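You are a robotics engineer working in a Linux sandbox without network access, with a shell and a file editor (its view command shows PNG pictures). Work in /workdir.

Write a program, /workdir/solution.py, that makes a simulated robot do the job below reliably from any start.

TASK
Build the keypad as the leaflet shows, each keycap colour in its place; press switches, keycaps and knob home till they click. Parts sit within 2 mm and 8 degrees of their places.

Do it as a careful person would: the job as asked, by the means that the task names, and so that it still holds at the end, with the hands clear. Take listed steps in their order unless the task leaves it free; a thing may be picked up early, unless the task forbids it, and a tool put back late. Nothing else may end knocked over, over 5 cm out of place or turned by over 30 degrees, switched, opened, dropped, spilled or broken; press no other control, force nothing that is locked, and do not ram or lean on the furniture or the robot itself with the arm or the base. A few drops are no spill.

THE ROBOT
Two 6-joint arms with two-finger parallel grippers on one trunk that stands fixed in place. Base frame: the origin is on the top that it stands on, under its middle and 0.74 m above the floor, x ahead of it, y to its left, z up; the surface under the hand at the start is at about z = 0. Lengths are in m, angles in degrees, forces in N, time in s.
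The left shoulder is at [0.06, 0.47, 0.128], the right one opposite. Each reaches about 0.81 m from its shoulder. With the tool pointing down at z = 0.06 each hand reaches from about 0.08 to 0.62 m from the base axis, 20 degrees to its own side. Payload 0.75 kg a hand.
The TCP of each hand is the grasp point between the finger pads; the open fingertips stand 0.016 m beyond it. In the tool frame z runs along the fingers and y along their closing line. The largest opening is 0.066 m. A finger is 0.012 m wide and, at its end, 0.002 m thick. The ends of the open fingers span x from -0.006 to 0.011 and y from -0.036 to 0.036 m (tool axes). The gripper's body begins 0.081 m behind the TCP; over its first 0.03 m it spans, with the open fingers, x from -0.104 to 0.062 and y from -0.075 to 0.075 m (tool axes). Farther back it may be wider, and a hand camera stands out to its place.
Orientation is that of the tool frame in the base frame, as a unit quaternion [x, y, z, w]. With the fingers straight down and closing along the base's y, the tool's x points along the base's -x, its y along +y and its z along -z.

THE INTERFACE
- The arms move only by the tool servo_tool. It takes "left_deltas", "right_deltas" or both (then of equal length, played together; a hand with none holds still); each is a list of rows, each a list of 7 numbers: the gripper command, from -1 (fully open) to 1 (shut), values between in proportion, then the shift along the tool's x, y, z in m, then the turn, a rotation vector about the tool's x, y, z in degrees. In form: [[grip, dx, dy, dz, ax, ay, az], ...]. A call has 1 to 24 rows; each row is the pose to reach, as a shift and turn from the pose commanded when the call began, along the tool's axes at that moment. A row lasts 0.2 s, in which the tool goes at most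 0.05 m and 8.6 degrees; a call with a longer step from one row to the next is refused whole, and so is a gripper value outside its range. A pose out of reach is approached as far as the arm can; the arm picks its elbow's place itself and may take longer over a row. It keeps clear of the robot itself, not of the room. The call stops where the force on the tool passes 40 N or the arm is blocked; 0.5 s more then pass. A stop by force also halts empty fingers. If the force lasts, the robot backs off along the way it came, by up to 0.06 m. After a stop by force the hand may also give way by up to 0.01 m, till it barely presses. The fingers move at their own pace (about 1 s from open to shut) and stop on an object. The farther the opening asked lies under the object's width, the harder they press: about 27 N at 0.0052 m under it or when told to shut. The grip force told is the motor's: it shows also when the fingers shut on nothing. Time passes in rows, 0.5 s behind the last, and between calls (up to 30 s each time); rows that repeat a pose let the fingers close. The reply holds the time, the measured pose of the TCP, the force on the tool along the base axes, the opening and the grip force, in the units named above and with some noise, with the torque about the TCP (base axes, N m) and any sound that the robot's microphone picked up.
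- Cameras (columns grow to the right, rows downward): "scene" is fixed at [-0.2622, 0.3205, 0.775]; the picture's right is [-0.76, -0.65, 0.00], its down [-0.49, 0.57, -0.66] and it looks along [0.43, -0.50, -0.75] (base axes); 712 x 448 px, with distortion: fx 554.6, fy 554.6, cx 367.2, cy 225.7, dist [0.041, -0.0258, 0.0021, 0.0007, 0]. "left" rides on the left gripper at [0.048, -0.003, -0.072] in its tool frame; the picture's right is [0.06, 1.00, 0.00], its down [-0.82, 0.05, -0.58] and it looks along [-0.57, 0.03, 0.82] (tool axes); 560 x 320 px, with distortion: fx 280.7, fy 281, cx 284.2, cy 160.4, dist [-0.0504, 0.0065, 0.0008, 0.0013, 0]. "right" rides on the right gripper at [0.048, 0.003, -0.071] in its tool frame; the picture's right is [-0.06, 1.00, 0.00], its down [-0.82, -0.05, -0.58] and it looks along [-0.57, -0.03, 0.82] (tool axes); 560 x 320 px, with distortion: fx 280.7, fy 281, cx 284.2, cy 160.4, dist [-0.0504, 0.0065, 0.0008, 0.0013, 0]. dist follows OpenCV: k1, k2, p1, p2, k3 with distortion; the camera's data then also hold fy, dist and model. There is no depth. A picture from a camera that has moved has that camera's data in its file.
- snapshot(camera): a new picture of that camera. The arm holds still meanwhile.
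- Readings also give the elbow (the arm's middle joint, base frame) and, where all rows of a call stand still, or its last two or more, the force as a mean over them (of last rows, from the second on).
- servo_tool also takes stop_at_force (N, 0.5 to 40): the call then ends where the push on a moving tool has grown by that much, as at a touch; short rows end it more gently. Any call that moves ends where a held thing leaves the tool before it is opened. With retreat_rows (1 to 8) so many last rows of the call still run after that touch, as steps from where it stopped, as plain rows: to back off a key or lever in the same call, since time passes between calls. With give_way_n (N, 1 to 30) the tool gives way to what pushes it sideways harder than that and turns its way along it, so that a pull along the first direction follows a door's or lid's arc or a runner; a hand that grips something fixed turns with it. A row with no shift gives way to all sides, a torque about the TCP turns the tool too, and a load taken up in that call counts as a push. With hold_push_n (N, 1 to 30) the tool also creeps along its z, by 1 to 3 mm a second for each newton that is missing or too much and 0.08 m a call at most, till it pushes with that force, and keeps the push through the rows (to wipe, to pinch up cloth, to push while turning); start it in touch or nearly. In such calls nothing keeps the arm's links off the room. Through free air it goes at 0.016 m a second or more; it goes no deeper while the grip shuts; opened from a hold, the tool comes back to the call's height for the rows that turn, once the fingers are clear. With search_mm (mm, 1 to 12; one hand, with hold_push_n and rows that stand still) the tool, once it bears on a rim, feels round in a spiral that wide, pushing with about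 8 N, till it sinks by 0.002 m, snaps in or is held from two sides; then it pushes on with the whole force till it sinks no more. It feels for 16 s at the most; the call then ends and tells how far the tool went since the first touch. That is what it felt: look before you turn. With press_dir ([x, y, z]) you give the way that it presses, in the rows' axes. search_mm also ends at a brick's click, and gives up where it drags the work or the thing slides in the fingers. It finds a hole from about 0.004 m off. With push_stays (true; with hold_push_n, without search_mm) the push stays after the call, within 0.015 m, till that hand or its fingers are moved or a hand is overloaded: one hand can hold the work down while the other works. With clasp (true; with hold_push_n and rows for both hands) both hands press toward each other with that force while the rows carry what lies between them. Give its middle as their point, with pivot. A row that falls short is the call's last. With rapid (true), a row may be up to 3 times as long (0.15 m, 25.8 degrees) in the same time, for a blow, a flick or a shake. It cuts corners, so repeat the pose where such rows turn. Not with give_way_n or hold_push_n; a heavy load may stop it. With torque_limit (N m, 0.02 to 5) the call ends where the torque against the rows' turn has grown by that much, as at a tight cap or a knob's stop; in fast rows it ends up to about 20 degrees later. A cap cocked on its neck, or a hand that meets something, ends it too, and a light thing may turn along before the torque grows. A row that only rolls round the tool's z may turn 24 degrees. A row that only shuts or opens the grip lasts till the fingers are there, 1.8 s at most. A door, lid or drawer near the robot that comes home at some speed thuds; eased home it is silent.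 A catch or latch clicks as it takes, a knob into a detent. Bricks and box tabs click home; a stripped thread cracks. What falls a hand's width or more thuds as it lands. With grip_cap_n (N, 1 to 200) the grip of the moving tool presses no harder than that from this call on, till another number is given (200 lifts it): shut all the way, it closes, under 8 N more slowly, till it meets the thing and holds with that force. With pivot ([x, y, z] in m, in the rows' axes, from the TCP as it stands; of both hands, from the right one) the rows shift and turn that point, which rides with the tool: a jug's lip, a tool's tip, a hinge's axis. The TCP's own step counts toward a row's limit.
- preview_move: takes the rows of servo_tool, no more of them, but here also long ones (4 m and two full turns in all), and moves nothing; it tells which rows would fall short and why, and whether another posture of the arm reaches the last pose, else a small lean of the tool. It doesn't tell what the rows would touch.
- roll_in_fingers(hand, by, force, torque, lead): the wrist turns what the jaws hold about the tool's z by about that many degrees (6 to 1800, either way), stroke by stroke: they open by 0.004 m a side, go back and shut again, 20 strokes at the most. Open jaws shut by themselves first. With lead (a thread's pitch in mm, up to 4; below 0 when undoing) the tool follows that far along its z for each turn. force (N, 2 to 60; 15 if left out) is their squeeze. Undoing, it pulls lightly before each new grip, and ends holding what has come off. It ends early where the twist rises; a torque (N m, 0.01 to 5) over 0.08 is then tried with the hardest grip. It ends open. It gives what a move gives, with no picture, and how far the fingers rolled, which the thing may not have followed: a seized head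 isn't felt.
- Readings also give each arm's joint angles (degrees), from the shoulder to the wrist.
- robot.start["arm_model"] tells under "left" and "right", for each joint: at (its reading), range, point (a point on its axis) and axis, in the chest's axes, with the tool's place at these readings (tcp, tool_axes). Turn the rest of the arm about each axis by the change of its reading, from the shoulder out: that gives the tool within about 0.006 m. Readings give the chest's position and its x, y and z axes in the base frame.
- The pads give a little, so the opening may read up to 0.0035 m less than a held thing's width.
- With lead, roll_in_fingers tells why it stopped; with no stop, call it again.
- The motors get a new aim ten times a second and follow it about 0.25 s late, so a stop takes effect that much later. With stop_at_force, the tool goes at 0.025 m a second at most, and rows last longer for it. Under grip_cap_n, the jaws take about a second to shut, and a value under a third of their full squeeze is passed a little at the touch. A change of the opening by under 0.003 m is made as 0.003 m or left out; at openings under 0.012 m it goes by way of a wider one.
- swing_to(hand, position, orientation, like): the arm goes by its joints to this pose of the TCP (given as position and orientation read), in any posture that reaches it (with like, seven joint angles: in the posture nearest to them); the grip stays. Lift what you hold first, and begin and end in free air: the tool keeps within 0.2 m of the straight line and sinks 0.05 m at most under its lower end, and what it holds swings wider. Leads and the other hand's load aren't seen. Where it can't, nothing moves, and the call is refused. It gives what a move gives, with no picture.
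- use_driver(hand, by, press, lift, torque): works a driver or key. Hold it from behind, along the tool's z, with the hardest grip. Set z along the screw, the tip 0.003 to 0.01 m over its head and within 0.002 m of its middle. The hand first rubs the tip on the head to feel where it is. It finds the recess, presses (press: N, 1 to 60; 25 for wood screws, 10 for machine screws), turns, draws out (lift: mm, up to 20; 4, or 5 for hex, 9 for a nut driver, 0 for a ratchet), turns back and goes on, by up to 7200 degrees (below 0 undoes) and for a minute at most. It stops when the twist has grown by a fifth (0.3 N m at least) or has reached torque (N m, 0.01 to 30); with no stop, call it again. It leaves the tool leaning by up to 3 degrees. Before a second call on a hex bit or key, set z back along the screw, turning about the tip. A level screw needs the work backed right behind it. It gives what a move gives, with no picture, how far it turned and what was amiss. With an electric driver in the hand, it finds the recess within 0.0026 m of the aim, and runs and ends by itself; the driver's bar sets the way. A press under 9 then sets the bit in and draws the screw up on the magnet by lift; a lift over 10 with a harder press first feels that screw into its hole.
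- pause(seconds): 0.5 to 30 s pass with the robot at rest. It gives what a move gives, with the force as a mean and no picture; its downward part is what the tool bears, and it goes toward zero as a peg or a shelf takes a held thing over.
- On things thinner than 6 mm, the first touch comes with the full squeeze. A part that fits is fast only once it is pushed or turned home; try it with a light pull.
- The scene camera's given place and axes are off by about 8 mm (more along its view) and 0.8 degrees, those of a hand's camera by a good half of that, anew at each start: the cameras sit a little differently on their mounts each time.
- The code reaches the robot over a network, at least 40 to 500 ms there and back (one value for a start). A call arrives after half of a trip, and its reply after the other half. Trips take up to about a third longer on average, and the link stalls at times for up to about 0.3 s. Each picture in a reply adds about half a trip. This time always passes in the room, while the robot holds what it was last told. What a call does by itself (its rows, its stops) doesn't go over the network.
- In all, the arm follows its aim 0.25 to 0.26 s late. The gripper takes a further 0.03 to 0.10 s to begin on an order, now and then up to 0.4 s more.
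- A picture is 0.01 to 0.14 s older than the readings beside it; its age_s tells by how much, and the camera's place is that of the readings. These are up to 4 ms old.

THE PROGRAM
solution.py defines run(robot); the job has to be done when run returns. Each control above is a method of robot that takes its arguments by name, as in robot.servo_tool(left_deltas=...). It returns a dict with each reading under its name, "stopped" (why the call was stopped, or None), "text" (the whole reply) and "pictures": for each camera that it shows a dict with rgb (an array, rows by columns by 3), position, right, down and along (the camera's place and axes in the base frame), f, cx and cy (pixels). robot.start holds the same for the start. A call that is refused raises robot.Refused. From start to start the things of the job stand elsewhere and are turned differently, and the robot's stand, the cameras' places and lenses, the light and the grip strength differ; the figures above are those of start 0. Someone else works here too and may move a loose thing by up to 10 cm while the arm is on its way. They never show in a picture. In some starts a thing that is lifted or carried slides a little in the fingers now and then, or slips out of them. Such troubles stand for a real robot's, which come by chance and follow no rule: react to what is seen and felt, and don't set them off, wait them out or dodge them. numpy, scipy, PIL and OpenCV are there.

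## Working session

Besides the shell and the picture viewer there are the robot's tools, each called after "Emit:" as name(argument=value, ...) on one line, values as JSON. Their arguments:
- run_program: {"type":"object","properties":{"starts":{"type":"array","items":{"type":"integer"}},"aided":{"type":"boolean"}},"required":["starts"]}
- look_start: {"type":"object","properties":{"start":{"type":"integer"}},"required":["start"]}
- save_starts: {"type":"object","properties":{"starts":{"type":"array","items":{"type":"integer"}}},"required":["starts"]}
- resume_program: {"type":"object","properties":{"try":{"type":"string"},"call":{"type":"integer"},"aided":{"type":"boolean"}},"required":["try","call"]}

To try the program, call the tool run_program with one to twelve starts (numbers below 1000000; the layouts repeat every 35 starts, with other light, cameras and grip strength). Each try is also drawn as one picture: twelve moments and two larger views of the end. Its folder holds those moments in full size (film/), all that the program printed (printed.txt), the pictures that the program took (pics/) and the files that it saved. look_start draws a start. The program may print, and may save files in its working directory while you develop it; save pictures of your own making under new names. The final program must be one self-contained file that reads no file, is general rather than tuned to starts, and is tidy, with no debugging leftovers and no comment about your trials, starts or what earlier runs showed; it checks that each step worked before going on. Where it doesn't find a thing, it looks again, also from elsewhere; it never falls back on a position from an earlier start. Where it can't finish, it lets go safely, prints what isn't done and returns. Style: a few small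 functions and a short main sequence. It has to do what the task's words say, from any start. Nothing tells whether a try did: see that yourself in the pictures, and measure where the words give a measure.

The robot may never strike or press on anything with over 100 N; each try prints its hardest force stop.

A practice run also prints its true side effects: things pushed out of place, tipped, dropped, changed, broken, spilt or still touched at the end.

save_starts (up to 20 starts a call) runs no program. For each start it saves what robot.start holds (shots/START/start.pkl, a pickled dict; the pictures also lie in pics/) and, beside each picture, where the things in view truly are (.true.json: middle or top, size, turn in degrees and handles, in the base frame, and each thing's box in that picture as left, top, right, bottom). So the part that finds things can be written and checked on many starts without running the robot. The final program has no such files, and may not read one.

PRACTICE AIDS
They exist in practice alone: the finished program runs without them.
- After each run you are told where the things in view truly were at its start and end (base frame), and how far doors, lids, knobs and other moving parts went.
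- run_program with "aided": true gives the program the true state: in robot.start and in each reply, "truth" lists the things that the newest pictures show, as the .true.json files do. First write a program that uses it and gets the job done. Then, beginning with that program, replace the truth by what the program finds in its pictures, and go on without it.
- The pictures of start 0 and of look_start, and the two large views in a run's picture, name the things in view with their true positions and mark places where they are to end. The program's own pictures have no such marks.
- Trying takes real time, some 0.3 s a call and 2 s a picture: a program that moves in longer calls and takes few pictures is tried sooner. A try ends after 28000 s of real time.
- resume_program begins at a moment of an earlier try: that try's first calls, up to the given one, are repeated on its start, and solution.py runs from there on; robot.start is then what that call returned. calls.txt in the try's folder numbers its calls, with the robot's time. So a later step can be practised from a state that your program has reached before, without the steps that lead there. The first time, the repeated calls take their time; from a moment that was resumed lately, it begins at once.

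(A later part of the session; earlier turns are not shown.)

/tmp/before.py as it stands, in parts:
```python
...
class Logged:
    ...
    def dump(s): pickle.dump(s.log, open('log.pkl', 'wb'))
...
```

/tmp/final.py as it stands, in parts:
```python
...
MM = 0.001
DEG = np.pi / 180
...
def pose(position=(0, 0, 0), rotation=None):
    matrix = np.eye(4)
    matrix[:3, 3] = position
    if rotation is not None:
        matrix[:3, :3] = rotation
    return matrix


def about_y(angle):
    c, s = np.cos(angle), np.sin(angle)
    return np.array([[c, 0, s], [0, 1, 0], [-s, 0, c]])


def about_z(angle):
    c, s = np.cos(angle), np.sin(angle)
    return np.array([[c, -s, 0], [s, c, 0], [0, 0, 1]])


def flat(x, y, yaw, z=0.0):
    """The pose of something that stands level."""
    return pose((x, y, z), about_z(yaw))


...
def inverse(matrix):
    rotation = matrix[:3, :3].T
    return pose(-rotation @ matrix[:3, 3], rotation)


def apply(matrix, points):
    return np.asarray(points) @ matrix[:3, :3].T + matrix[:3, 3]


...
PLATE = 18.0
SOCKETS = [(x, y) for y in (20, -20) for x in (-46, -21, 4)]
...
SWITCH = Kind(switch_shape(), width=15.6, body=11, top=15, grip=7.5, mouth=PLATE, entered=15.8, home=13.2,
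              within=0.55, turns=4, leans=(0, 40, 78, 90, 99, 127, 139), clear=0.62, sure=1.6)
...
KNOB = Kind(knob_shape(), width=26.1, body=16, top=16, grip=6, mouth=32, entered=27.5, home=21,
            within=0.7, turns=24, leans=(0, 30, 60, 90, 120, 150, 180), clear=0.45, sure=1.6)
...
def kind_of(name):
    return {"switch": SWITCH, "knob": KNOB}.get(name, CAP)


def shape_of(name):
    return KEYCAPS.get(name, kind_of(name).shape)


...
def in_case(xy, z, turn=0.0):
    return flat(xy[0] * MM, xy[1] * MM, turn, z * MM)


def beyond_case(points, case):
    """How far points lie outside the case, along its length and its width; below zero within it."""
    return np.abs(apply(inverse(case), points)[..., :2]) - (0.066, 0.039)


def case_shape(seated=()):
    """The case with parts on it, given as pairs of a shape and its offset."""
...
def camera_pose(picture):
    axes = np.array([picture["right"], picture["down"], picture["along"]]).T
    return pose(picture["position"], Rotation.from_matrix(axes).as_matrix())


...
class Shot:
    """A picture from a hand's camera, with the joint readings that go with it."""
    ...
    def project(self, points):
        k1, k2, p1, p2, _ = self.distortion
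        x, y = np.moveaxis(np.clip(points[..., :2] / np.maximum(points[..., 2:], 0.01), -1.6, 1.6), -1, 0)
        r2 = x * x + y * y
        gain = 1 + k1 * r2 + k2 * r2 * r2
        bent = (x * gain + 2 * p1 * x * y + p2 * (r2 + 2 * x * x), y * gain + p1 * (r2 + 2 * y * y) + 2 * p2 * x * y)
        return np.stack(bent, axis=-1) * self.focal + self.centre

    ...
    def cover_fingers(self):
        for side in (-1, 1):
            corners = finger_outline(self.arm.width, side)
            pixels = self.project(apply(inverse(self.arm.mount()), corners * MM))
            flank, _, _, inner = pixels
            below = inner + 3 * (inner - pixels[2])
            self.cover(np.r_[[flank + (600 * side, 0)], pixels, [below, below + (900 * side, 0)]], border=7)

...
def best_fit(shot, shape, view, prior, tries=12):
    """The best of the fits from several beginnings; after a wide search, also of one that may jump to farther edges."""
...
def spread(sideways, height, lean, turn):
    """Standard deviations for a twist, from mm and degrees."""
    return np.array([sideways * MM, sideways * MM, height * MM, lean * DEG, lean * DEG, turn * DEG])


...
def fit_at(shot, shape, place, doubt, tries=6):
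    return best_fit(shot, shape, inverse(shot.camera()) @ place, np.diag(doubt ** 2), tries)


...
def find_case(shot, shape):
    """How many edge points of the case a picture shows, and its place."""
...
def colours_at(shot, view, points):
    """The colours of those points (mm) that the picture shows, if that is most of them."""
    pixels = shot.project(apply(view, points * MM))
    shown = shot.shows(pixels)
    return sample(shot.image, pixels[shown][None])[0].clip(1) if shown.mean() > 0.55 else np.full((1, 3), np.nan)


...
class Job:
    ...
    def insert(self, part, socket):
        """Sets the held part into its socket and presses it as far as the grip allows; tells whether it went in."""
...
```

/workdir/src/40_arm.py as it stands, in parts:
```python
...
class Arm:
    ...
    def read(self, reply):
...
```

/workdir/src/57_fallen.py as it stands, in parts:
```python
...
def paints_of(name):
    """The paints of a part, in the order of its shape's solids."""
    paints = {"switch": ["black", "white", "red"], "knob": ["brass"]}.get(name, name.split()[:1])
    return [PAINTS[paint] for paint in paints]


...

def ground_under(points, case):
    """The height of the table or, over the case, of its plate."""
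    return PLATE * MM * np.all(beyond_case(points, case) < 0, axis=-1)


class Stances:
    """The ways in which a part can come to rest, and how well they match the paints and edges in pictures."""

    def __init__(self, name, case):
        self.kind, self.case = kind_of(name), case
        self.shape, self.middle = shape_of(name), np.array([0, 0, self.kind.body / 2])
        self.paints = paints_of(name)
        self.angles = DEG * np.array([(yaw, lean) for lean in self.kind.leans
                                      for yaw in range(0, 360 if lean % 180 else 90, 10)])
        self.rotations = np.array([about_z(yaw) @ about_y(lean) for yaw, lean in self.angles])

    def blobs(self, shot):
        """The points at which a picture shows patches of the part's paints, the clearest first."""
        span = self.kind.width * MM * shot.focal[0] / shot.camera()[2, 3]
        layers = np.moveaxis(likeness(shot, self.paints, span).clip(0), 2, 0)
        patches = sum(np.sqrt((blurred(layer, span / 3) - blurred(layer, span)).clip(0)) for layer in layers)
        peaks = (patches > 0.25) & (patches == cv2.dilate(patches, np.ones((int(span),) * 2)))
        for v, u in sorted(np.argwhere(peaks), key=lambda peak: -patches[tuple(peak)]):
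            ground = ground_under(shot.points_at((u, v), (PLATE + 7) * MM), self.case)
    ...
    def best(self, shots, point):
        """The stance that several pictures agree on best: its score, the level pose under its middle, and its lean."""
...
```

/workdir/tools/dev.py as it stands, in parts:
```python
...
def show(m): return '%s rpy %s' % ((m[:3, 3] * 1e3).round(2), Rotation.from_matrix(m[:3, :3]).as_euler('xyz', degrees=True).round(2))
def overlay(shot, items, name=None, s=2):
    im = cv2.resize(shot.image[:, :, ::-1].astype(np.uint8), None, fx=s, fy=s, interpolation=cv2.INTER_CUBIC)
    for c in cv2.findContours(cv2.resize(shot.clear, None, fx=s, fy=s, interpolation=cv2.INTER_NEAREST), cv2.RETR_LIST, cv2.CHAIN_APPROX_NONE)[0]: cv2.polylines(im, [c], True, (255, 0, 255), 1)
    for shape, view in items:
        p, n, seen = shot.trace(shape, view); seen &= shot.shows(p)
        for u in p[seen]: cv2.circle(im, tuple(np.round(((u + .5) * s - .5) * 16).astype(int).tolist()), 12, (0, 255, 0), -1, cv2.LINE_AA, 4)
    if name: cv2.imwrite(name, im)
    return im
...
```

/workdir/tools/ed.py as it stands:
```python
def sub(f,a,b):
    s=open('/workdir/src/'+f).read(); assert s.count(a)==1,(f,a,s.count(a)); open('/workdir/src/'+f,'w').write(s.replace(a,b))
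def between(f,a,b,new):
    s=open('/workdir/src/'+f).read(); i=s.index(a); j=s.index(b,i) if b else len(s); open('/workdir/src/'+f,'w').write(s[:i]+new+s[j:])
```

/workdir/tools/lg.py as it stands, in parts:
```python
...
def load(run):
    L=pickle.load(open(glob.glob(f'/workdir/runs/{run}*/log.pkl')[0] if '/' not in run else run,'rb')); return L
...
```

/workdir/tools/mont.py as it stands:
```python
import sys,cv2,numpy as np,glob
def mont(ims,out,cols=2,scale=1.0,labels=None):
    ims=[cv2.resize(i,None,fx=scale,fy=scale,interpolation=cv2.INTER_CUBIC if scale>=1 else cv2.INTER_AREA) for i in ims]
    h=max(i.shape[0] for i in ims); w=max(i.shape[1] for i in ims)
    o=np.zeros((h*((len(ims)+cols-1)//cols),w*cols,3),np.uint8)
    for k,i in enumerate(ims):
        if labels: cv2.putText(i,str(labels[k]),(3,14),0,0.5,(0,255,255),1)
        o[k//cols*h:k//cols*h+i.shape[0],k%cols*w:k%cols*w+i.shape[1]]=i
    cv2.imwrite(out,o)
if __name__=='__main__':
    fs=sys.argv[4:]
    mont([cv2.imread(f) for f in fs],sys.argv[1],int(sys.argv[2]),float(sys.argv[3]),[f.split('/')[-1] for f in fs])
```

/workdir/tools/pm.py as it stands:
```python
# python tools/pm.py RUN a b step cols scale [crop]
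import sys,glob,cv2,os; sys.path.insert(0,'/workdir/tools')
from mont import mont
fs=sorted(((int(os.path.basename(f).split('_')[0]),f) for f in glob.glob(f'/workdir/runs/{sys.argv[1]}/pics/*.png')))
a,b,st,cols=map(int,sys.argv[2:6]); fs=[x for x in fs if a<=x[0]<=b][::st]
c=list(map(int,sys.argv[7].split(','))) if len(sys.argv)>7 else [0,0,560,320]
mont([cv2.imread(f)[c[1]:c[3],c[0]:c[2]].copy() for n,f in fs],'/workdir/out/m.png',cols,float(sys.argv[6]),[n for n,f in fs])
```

View /workdir/out/m1.png

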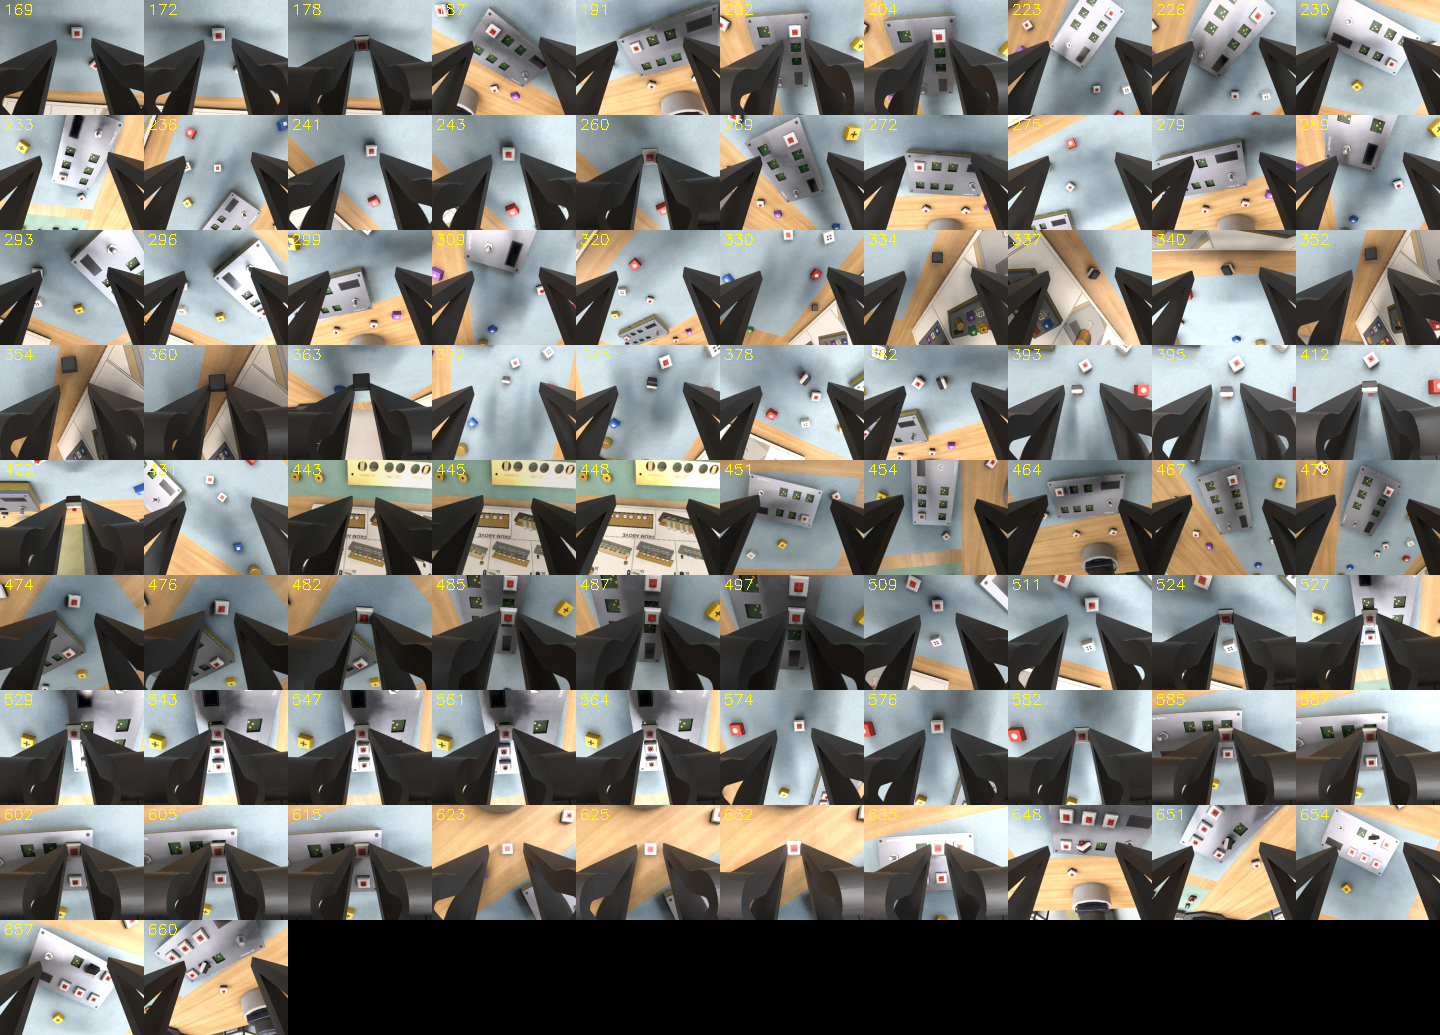

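View /workdir/out/m2.png

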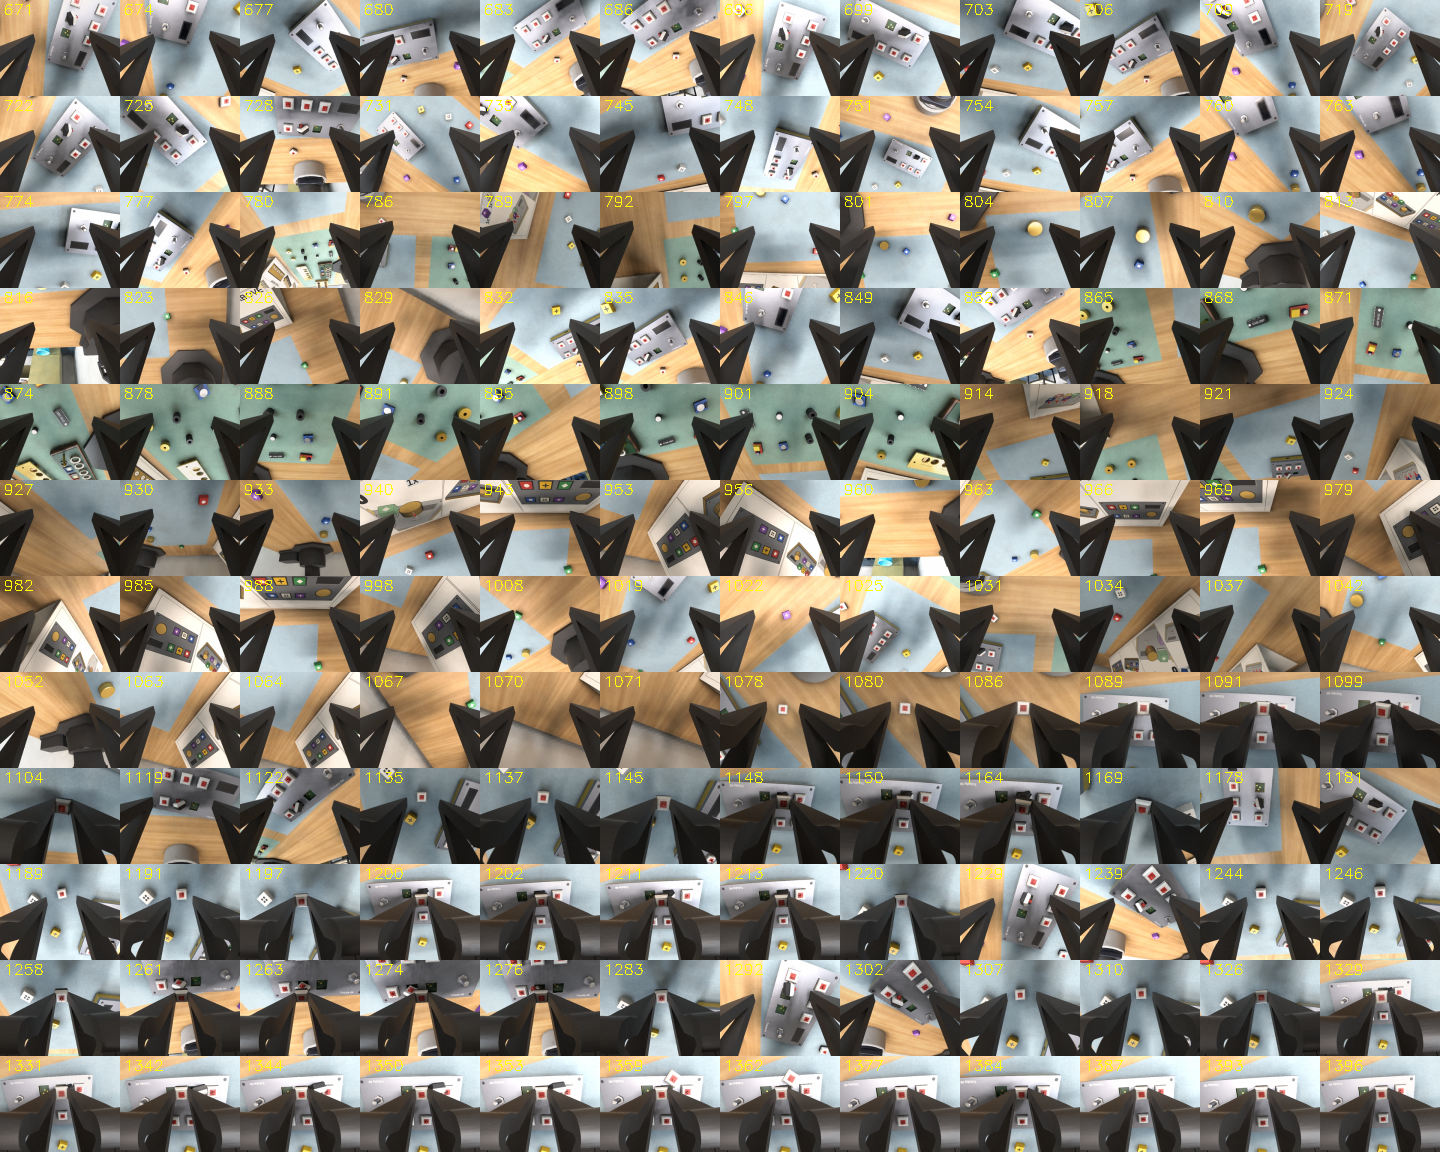

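```bash
cd /workdir; python tools/pm.py 042_start119 648 686 1 4 1.2 130,0,430,260; cat runs/042_start119/pics/648_*.json; ls runs/042_start119/pics | grep -E "^(63|64|65|66|67|68)"| grep png | tr '\n' ' '; sed -n 612,640p runs/042_start119/calls.txt | tr '\n' ';'
```

```text
{"position": [0.2587, 0.0129, 0.1326], "right": [-0.0653, -0.9979, 0.0071], "down": [-0.6995, 0.0509, 0.7128], "along": [-0.7116, 0.0415, -0.7014], "f": 280.7, "cx": 284.2, "cy": 160.4, "fy": 281.0, "dist": [-0.0504, 0.0065, 0.0008, 0.0013, 0], "model": "radial", "age_s": 0.041}632_right.png 635_right.png 648_right.png 651_right.png 654_right.png 657_right.png 660_right.png 671_right.png 674_right.png 677_right.png 680_right.png 683_right.png 686_right.png 612 1048.4 s preview_move;613 1048.8 s preview_move;614 1054.5 s servo_tool;615 1057.3 s servo_tool;616 1057.6 s snapshot;617 1059.3 s preview_move;618 1061.4 s servo_tool;619 1061.7 s snapshot;620 1063.4 s preview_move;621 1068.4 s servo_tool;622 1068.7 s snapshot;623 1070.5 s preview_move;624 1075.5 s servo_tool;625 1075.8 s snapshot;626 1077.5 s preview_move;627 1079.8 s servo_tool;628 1080.0 s snapshot;629 1087.1 s preview_move;630 1089.1 s servo_tool;631 1089.4 s snapshot;632 1091.2 s preview_move;633 1091.5 s preview_move;634 1091.8 s preview_move;635 1092.2 s preview_move;636 1092.5 s preview_move;637 1092.8 s preview_move;638 1093.2 s preview_move;639 1099.1 s servo_tool;640 1101.9 s servo_tool;
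```

View /workdir/out/m.png

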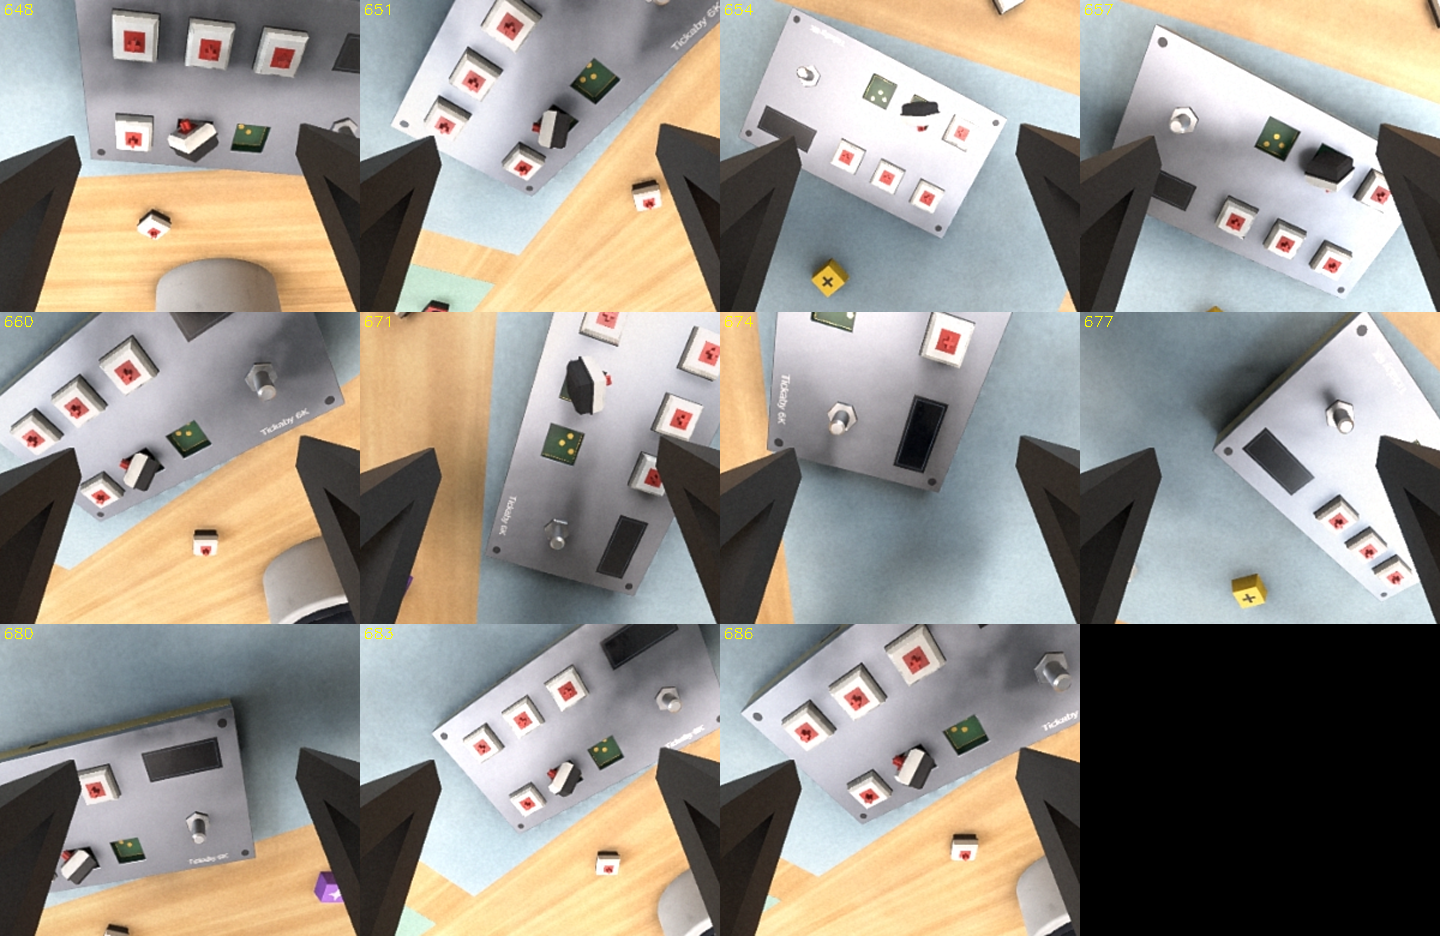

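```bash
cd /workdir; cat tools/skip.py; echo -----; cat tools/drop3.py | head -60; echo ----; sed -n '/^class Stances/,$p' src/57_fallen.py; grep -n "lean" src/60_bench.py src/70_job.py | grep -v note
```

```text
def run(robot):
    job, missing = Job(robot), []
    job.bench.survey()
    for name, xy in STEPS:
        if xy in missing: continue
        try: job.fit_part(name, xy)
        except Stuck as reason:
            note("STUCK", reason); missing.append(xy)
            if job.bench.held(): job.withdraw()
    job.withdraw()
-----
# dev only: lets go of the part just over its socket, to practise the recovery
DROP = dict(armed=False, job=None, rng=None)
_line_up, _around = Job.line_up, Bench.look_around
def line_up(self, arm, goal, within, weights=(1, 1, 0)):
    part = self.bench.held()
    if DROP['armed'] and part and weights[2] == 0 and arm.squeeze == FIRM:
        DROP['armed'] = False; r = DROP['rng']
        off = r.normal(size=2) * r.choice([0.7, 1.5, 2.5]) * MM; h = r.choice([2, 8, 16]) * MM
        _line_up(self, arm, lambda height: pose((*off, h)) @ goal(height), 2 * MM)
        arm.open_to(opening(part.kind, 7)); arm.command, arm.upset = arm.command, True
        note('DROP', part.name, off / MM, h / MM); raise Slipped()
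    return _line_up(self, arm, goal, within, weights)
Job.line_up = line_up
def look_around(self, near):
    for n, shot in enumerate(_around(self, near)):
        yield shot
        if n >= 6 and self.case_known: return
Bench.look_around = look_around
def run(robot):
    job, missing = Job(robot), []; DROP['job'] = job; DROP['rng'] = np.random.default_rng(int(abs(robot.start['left_position'][0]) * 1e4) + 1)
    job.bench.survey()
    for i, (name, xy) in enumerate(STEPS):
        if xy in missing: continue
        DROP['armed'] = i in (1, 3, 4, 6, 7, 8, 9, 10, 11, 12)
        try: job.fit_part(name, xy)
        except Stuck as reason:
            note("STUCK", reason); missing.append(xy)
            if job.bench.held(): job.withdraw()
    job.withdraw()
----
class Stances:
    """The ways in which a part can come to rest, and how well they match the paints and edges in pictures."""

    def __init__(self, name, case):
        self.kind, self.case = kind_of(name), case
        self.shape, self.middle = shape_of(name), np.array([0, 0, self.kind.body / 2])
        self.paints = paints_of(name)
        self.angles = DEG * np.array([(yaw, lean) for lean in self.kind.leans
                                      for yaw in range(0, 360 if lean % 180 else 90, 10)])
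        self.rotations = np.array([about_z(yaw) @ about_y(lean) for yaw, lean in self.angles])

    def blobs(self, shot):
        """The points at which a picture shows patches of the part's paints, the clearest first."""
        span = self.kind.width * MM * shot.focal[0] / shot.camera()[2, 3]
        layers = np.moveaxis(likeness(shot, self.paints, span).clip(0), 2, 0)
        patches = sum(np.sqrt((blurred(layer, span / 3) - blurred(layer, span)).clip(0)) for layer in layers)
        peaks = (patches > 0.25) & (patches == cv2.dilate(patches, np.ones((int(span),) * 2)))
        for v, u in sorted(np.argwhere(peaks), key=lambda peak: -patches[tuple(peak)]):
            ground = ground_under(shot.points_at((u, v), (PLATE + 7) * MM), self.case)
            point = shot.points_at((u, v), ground + 7 * MM)[0]
            if np.linalg.norm(point - shot.camera()[:3, 3]) < 0.3:
                yield point

    def match(self, shot, point, reach=9):
        """For each stance, with its middle within so many mm of a point: the best score, and the middle's pixel."""
        back = inverse(shot.camera())
        centre, scale = shot.project(apply(back, point)), MM * shot.focal[0] / max(apply(back, point)[2], 0.08)
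        span, reach = self.kind.width * scale, int(reach * scale)
        size, corner = int(2.2 * span), np.round(centre - int(1.1 * span))
        gains = likeness(shot, self.paints, span)
        gains = np.dstack([gains, -gains.max(axis=2).clip(0)])
        window = cv2.warpAffine(gains, np.c_[np.eye(2), reach - corner], (size + 2 * reach,) * 2)
        repeats, found = np.where(np.hypot(*self.shape.points[:, :2].T) < 6 * MM, 3, 1), []
        for rotation in self.rotations:
            view = back @ pose(point, rotation) @ pose(-self.middle * MM)
            pixels, normals, seen = shot.trace(self.shape, view)
            counted = np.repeat(np.arange(len(seen)), seen * repeats)
            edges = shifted_scores(shot.maps(), pixels[counted], normals[counted], -reach, (2 * reach + 1,) * 2)
            paint = cv2.matchTemplate(window, silhouettes(shot, self.shape, view, corner, size), cv2.TM_CCORR)
            scores = 4 * (edges / (seen.sum() + 10)) + paint / span ** 2
            found.append((scores.max(), *centre - reach + np.unravel_index(scores.argmax(), scores.shape)[::-1]))
        return np.array(found)

    def best(self, shots, point):
        """The stance that several pictures agree on best: its score, the level pose under its middle, and its lean."""
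        heights = -(self.rotations[:, 2] @ (np.vstack(self.shape.solids) - self.middle).T).min(axis=1) * MM
        grounds, likenesses, sightings, choices = np.arange(0, 34, 3) * MM, [], [], []
        for shot in shots:
            match = self.match(shot, point, 12)
            likenesses.append(match[:, 0])
            sightings.append([shot.points_at(match[:, 1:], ground + heights) for ground in grounds])
        for ground, points in zip(grounds, np.swapaxes(sightings, 0, 1)):
            middles = points.mean(axis=0)
            scatter = np.linalg.norm(points - middles, axis=2).mean(axis=0) / MM
            propped = (ground - ground_under(middles, self.case)) / MM
            doubts = 0.3 * (scatter - 1).clip(0) + np.maximum(0.03 * propped, -0.1 * propped)
            scores = np.mean(likenesses, axis=0) - doubts
            yaw, lean = self.angles[scores.argmax()]
            choices.append((scores.max(), flat(*middles[scores.argmax(), :2], yaw, ground), lean))
        return max(choices, key=lambda choice: choice[0])
src/60_bench.py:62:    def __init__(self, estimate, name, place, lean):
src/60_bench.py:66:        self.lay(about_y(lean))
src/60_bench.py:262:        """Looks at a point from three sides: how surely such a part lies there, its place and its lean."""
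src/60_bench.py:286:            score, place, lean = self.examine(name, point)
src/60_bench.py:289:            if score + benefit > stances.kind.sure and not near(place[:2, 3], known, 0.009 if lean else 0.017):
src/60_bench.py:290:                self.parts.append(Fallen(self.estimate, name, place, lean))
src/60_bench.py:310:                _, place, lean = self.examine(name, middle)
src/60_bench.py:311:                return Fallen(self.estimate, name, place, lean)
src/70_job.py:91:        for lean, rest in product(np.array([0, 12, 24, 36]) * DEG, self.rests(part.kind)):
src/70_job.py:92:            rest = raised(rest, part.size[0] * np.sin(lean)) @ pose(rotation=about_y(lean))
src/70_job.py:147:                leans = np.array([np.arccos(about_y(tilt - end)[2] @ axis * 0.9999) for end in TILTS])
src/70_job.py:148:                costs = (choice.cost + 8 * (leans - 15 * DEG).clip(0) + TILTS ** 2 + 200 * np.linalg.norm(shift)
```

```bash
cd /workdir; python - <<'E'
exec(open('tools/ed.py').read())
f='57_fallen.py'
between(f,'def ground_under','    def blobs','''def ground_under(points, case):
    """The height of the table or, over the case, of its plate or of a socket's floor."""
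    from_sockets = np.abs(apply(inverse(case), points)[..., None, :2] / MM - SOCKETS).max(axis=-1).min(axis=-1)
    return np.where(from_sockets < 5, SWITCH.home, PLATE) * MM * np.all(beyond_case(points, case) < 0, axis=-1)


class Stances:
    """The ways in which a part can come to rest, and how well they match the paints and edges in pictures.

    On the table it lies on a face or on edges. Where it may be wedged, it can also be rolled about its axis.
    """

    def __init__(self, name, case, wedged=False):
        self.kind, self.case = kind_of(name), case
        self.shape, self.middle = shape_of(name), np.array([0, 0, self.kind.body / 2])
        self.paints = paints_of(name)
        angles = [(yaw, lean, 0) for lean in self.kind.leans for yaw in range(0, 360 if lean % 180 else 90, 10)]
        if wedged and self.kind is not KNOB:
            angles += product(range(0, 360, 15), range(25, 140, 22), (22, 45, 68))
        self.angles = DEG * np.array(angles)
        self.rotations = np.array([about_z(yaw) @ about_y(lean) @ about_z(roll) for yaw, lean, roll in self.angles])

''')
sub(f,'''its score, the level pose under its middle, and its lean."""''','''score, the level pose under its middle, lean and roll."""''')
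sub(f,'''            yaw, lean = self.angles[scores.argmax()]
            choices.append((scores.max(), flat(*middles[scores.argmax(), :2], yaw, ground), lean))
''','''            yaw, lean, roll = self.angles[scores.argmax()]
            choices.append((scores.max(), flat(*middles[scores.argmax(), :2], yaw, ground), lean, roll))
''')
E
cat > /tmp/t_wedge.py <<'E'
import glob,json,time,sys,os
src=''.join(open(f).read() for f in sorted(glob.glob('/workdir/src/*.py')))+open('/workdir/tools/dev.py').read()
exec(src); note=lambda *a:None
sys.path.insert(0,'/workdir/tools'); from mont import mont
class A:
    q=None; width=0.066
    def camera(s,q,state=None): return s.cam
    def mount(s): return s.m
z=np.array([[-0.06,1,0],[-0.82,-0.05,-0.58],[-0.57,-0.03,0.82]]).T
def shot_of(run,n,seated,place0=None):
    f=glob.glob(f'/workdir/runs/{run}/pics/{n:03d}_*.json')[0]; p=json.load(open(f)); p['rgb']=cv2.imread(f[:-4]+'png')[:,:,::-1].copy()
    a=A(); a.cam=camera_pose(p); a.m=pose((0.048,0.003,-0.071),Rotation.from_matrix(z).as_matrix()); s=Shot(a,p); s.cover_fingers()
    sh=case_shape([(SWITCH.shape,(*xy,SWITCH.home)) for xy in SOCKETS[:seated]])
    fit=fit_at(s,sh,place0,spread(12,10,3,3),60)
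    fit=best_fit(s,sh,fit.view,np.diag(spread(2,3,1,1)**2),12)
    a.cam=place0@inverse(fit.view); s.support=fit.support
    return s
if __name__=='__main__':
    case=flat(.192,0,-105*DEG); S={n:shot_of('042_start119',n,4,case) for n in (648,651,654,657,660,680,683,686,696,699,719,722,1119,1122,1178,1181,1229,1239)}
    print({n:round(s.support,2) for n,s in S.items()})
    pt=apply(case@in_case(SOCKETS[4],23),(0,0,0)); ims=[]
    for tri in ((648,651,654),(657,660,683),(686,696,699),(719,722,680),(1119,1122,1178)):
        for w in (False,True):
            t=time.time(); st=Stances('switch',case,w); sc,pl,lean,roll=st.best([S[n] for n in tri],pt)
            print(tri,w,'%.2f'%sc,show(inverse(case)@pl),round(lean/DEG),round(roll/DEG),'%.1fs'%(time.time()-t))
        R=about_y(lean)@about_z(roll); h=-(R[2]@(np.vstack(st.shape.solids)-st.middle).T).min()
        for n in tri:
            v=inverse(S[n].camera())@pl@pose((0,0,h*MM),R)@pose(-st.middle*MM); u=(S[n].project(apply(v,st.middle*MM))*3).astype(int)
            im=cv2.copyMakeBorder(overlay(S[n],[(st.shape,v)],s=3),120,120,120,120,0); ims.append(im[u[1]:u[1]+240,u[0]:u[0]+240].copy())
    mont(ims,'/workdir/out/m.png',6,1.0)
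E
python /tmp/t_wedge.py
```

```text
{648: np.float64(0.89), 651: np.float64(0.86), 654: np.float64(0.76), 657: np.float64(0.77), 660: np.float64(0.83), 680: np.float64(0.9), 683: np.float64(0.78), 686: np.float64(0.86), 696: np.float64(0.76), 699: np.float64(0.78), 719: np.float64(0.79), 722: np.float64(0.86), 1119: np.float64(0.79), 1122: np.float64(0.77), 1178: np.float64(0.65), 1181: np.float64(0.74), 1229: np.float64(0.88), 1239: np.float64(0.89)}
(648, 651, 654) False 0.69 [-20.72 -20.06  12.  ] rpy [  0.   0. 115.] 99 0 2.9s
(648, 651, 654) True 1.05 [-20.87 -20.13  12.  ] rpy [  0.   0. 120.] 91 45 8.1s
(657, 660, 683) False 1.16 [-19.   -18.78  15.  ] rpy [  0.   0. 125.] 99 0 2.9s
(657, 660, 683) True 1.21 [-20.61 -17.78  15.  ] rpy [  0.   0. 120.] 91 45 7.9s
(686, 696, 699) False 1.04 [-19.6  -17.95  15.  ] rpy [  0.   0. 115.] 90 0 3.3s
(686, 696, 699) True 1.44 [-21.48 -18.4   12.  ] rpy [  0.   0. 120.] 91 22 8.9s
(719, 722, 680) False 1.30 [-20.27 -18.72  15.  ] rpy [  0.   0. 125.] 90 0 3.0s
(719, 722, 680) True 1.46 [-20.79 -19.18  15.  ] rpy [  0.   0. 120.] 113 45 7.9s
(1119, 1122, 1178) False 0.70 [-21.76 -20.08  15.  ] rpy [  0.   0. 115.] 90 0 3.4s
(1119, 1122, 1178) True 1.06 [-21.32 -20.75  12.  ] rpy [  0.   0. 120.] 91 45 9.1s
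```

View /workdir/out/m.png

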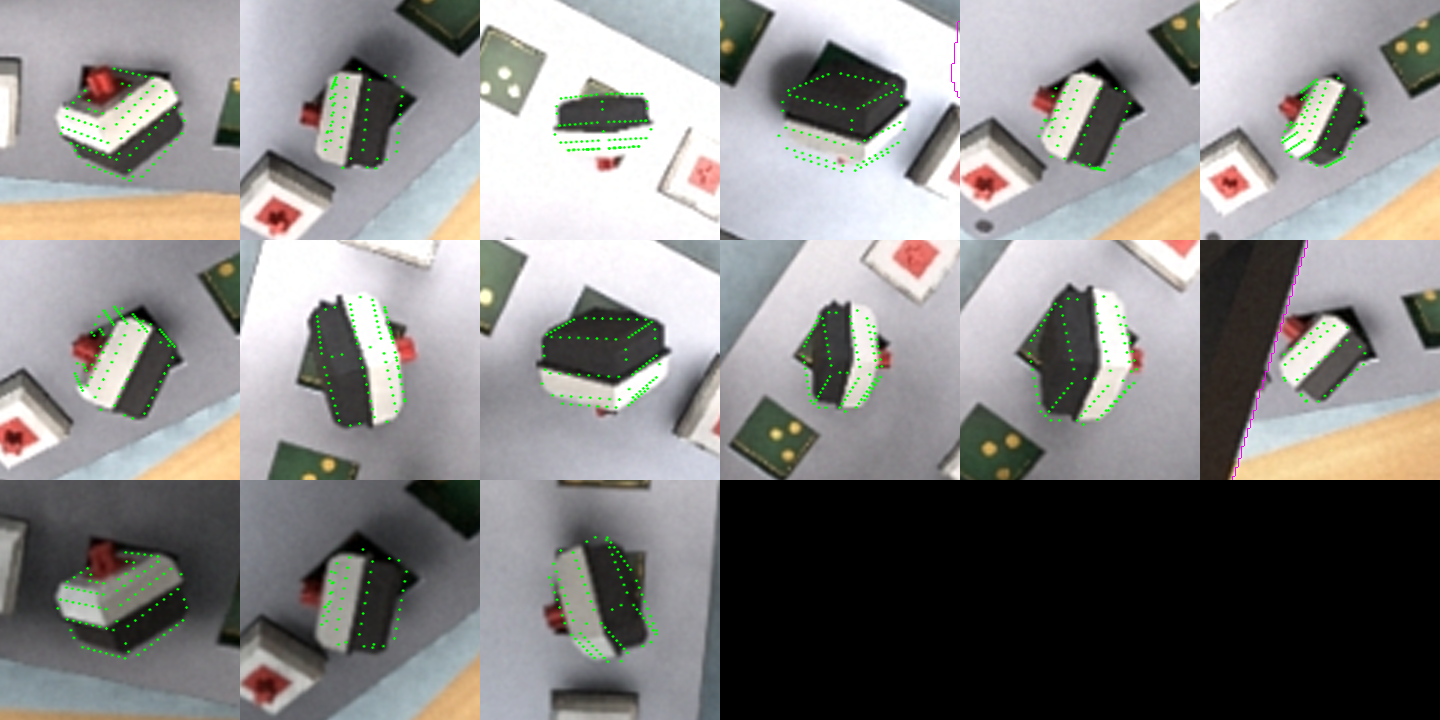

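```bash
cd /workdir; cat > /tmp/t_green.py <<'E'
exec(open('/tmp/t_wedge.py').read().split("if __name__=='__main__':")[0])
import pickle
grid=np.array([(x,y,15.6) for x in np.linspace(-4,4,7) for y in np.linspace(-4,4,7)])
def feats(s,case,xy):
    view=inverse(s.camera())@case@in_case(xy,0)
    c=colours_at(s,view,grid)
    if np.isnan(c).any(): return None
    ref=np.median(colours_at(s,inverse(s.camera())@case,np.array([(x,0,PLATE) for x in range(-55,30,4)])),axis=0)
    return c,ref
out=[]
for run in sorted(glob.glob('/workdir/runs/04[012]_*')):
    run=os.path.basename(run); ns=sorted(int(os.path.basename(f).split('_')[0]) for f in glob.glob(f'/workdir/runs/{run}/pics/*.png'))
    for n in [n for n in ns if n>0][16:20:2]:
        f=glob.glob(f'/workdir/runs/{run}/pics/{n:03d}_*.json')[0]; p=json.load(open(f)); p['rgb']=cv2.imread(f[:-4]+'png')[:,:,::-1].copy()
        a=A(); a.cam=camera_pose(p); a.m=pose((0.048,0.003,-0.071),Rotation.from_matrix(z).as_matrix()); s=Shot(a,p); s.cover_fingers()
        m,pl=find_case(s,case_shape())
        if m<150: continue
        s=shot_of(run,n,0,pl)
        if s.support<0.8: continue
        out+=[('empty',run,n,f) for xy in SOCKETS if (f:=feats(s,pl,xy))]
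case=flat(.192,0,-105*DEG)
for n in (648,651,654,657,660,680,683,686,696,699,719,722,1119,1122,1178,1181,1229,1239):
    s=shot_of('042_start119',n,4,case)
    out+=[(['seated']*4+['wedge','empty'])[i:i+1]+['119',n,f] for i,xy in enumerate(SOCKETS) if (f:=feats(s,case,xy))]
pickle.dump(out,open('/tmp/green.pkl','wb'))
E
python /tmp/t_green.py; python - <<'E'
import pickle,numpy as np
o=pickle.load(open('/tmp/green.pkl','rb')); np.set_printoptions(precision=2,suppress=True,linewidth=200)
for name,fn in (('g/r>1.1&g/b>1.0',lambda c,r:np.mean((c[:,1]>1.1*c[:,0])&(c[:,1]>c[:,2]))),
  ('2g/(r+b)>1.12',lambda c,r:np.mean(2*c[:,1]>1.12*(c[:,0]+c[:,2]))),
  ('2g/(r+b)>1.15+3',lambda c,r:np.mean(2*c[:,1]>1.15*(c[:,0]+c[:,2])+3)),
  ('median 2g/(r+b)',lambda c,r:np.median(2*c[:,1]/(c[:,0]+c[:,2]+4)))):
    print(name)
    for k in ('empty','wedge','seated'):
        v=np.array([fn(*x[3]) for x in o if x[0]==k]); print('  ',k,len(v),np.percentile(v,[0,1,5,50,95,100]))
E
```

```text
g/r>1.1&g/b>1.0
   empty 263 [0.   0.   0.02 0.73 0.92 0.98]
   wedge 18 [0.   0.   0.   0.   0.04 0.14]
   seated 65 [0. 0. 0. 0. 0. 0.]
2g/(r+b)>1.12
   empty 263 [0.2  0.35 0.7  1.   1.   1.  ]
   wedge 18 [0.   0.   0.   0.   0.07 0.1 ]
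   seated 65 [0. 0. 0. 0. 0. 0.]
2g/(r+b)>1.15+3
   empty 263 [0.   0.   0.29 0.94 1.   1.  ]
   wedge 18 [0.   0.   0.   0.   0.03 0.08]
   seated 65 [0. 0. 0. 0. 0. 0.]
median 2g/(r+b)
   empty 263 [0.94 1.09 1.12 1.27 1.59 1.78]
   wedge 18 [0.93 0.93 0.93 0.97 0.99 0.99]
   seated 65 [0.58 0.6  0.75 0.98 0.99 0.99]
```

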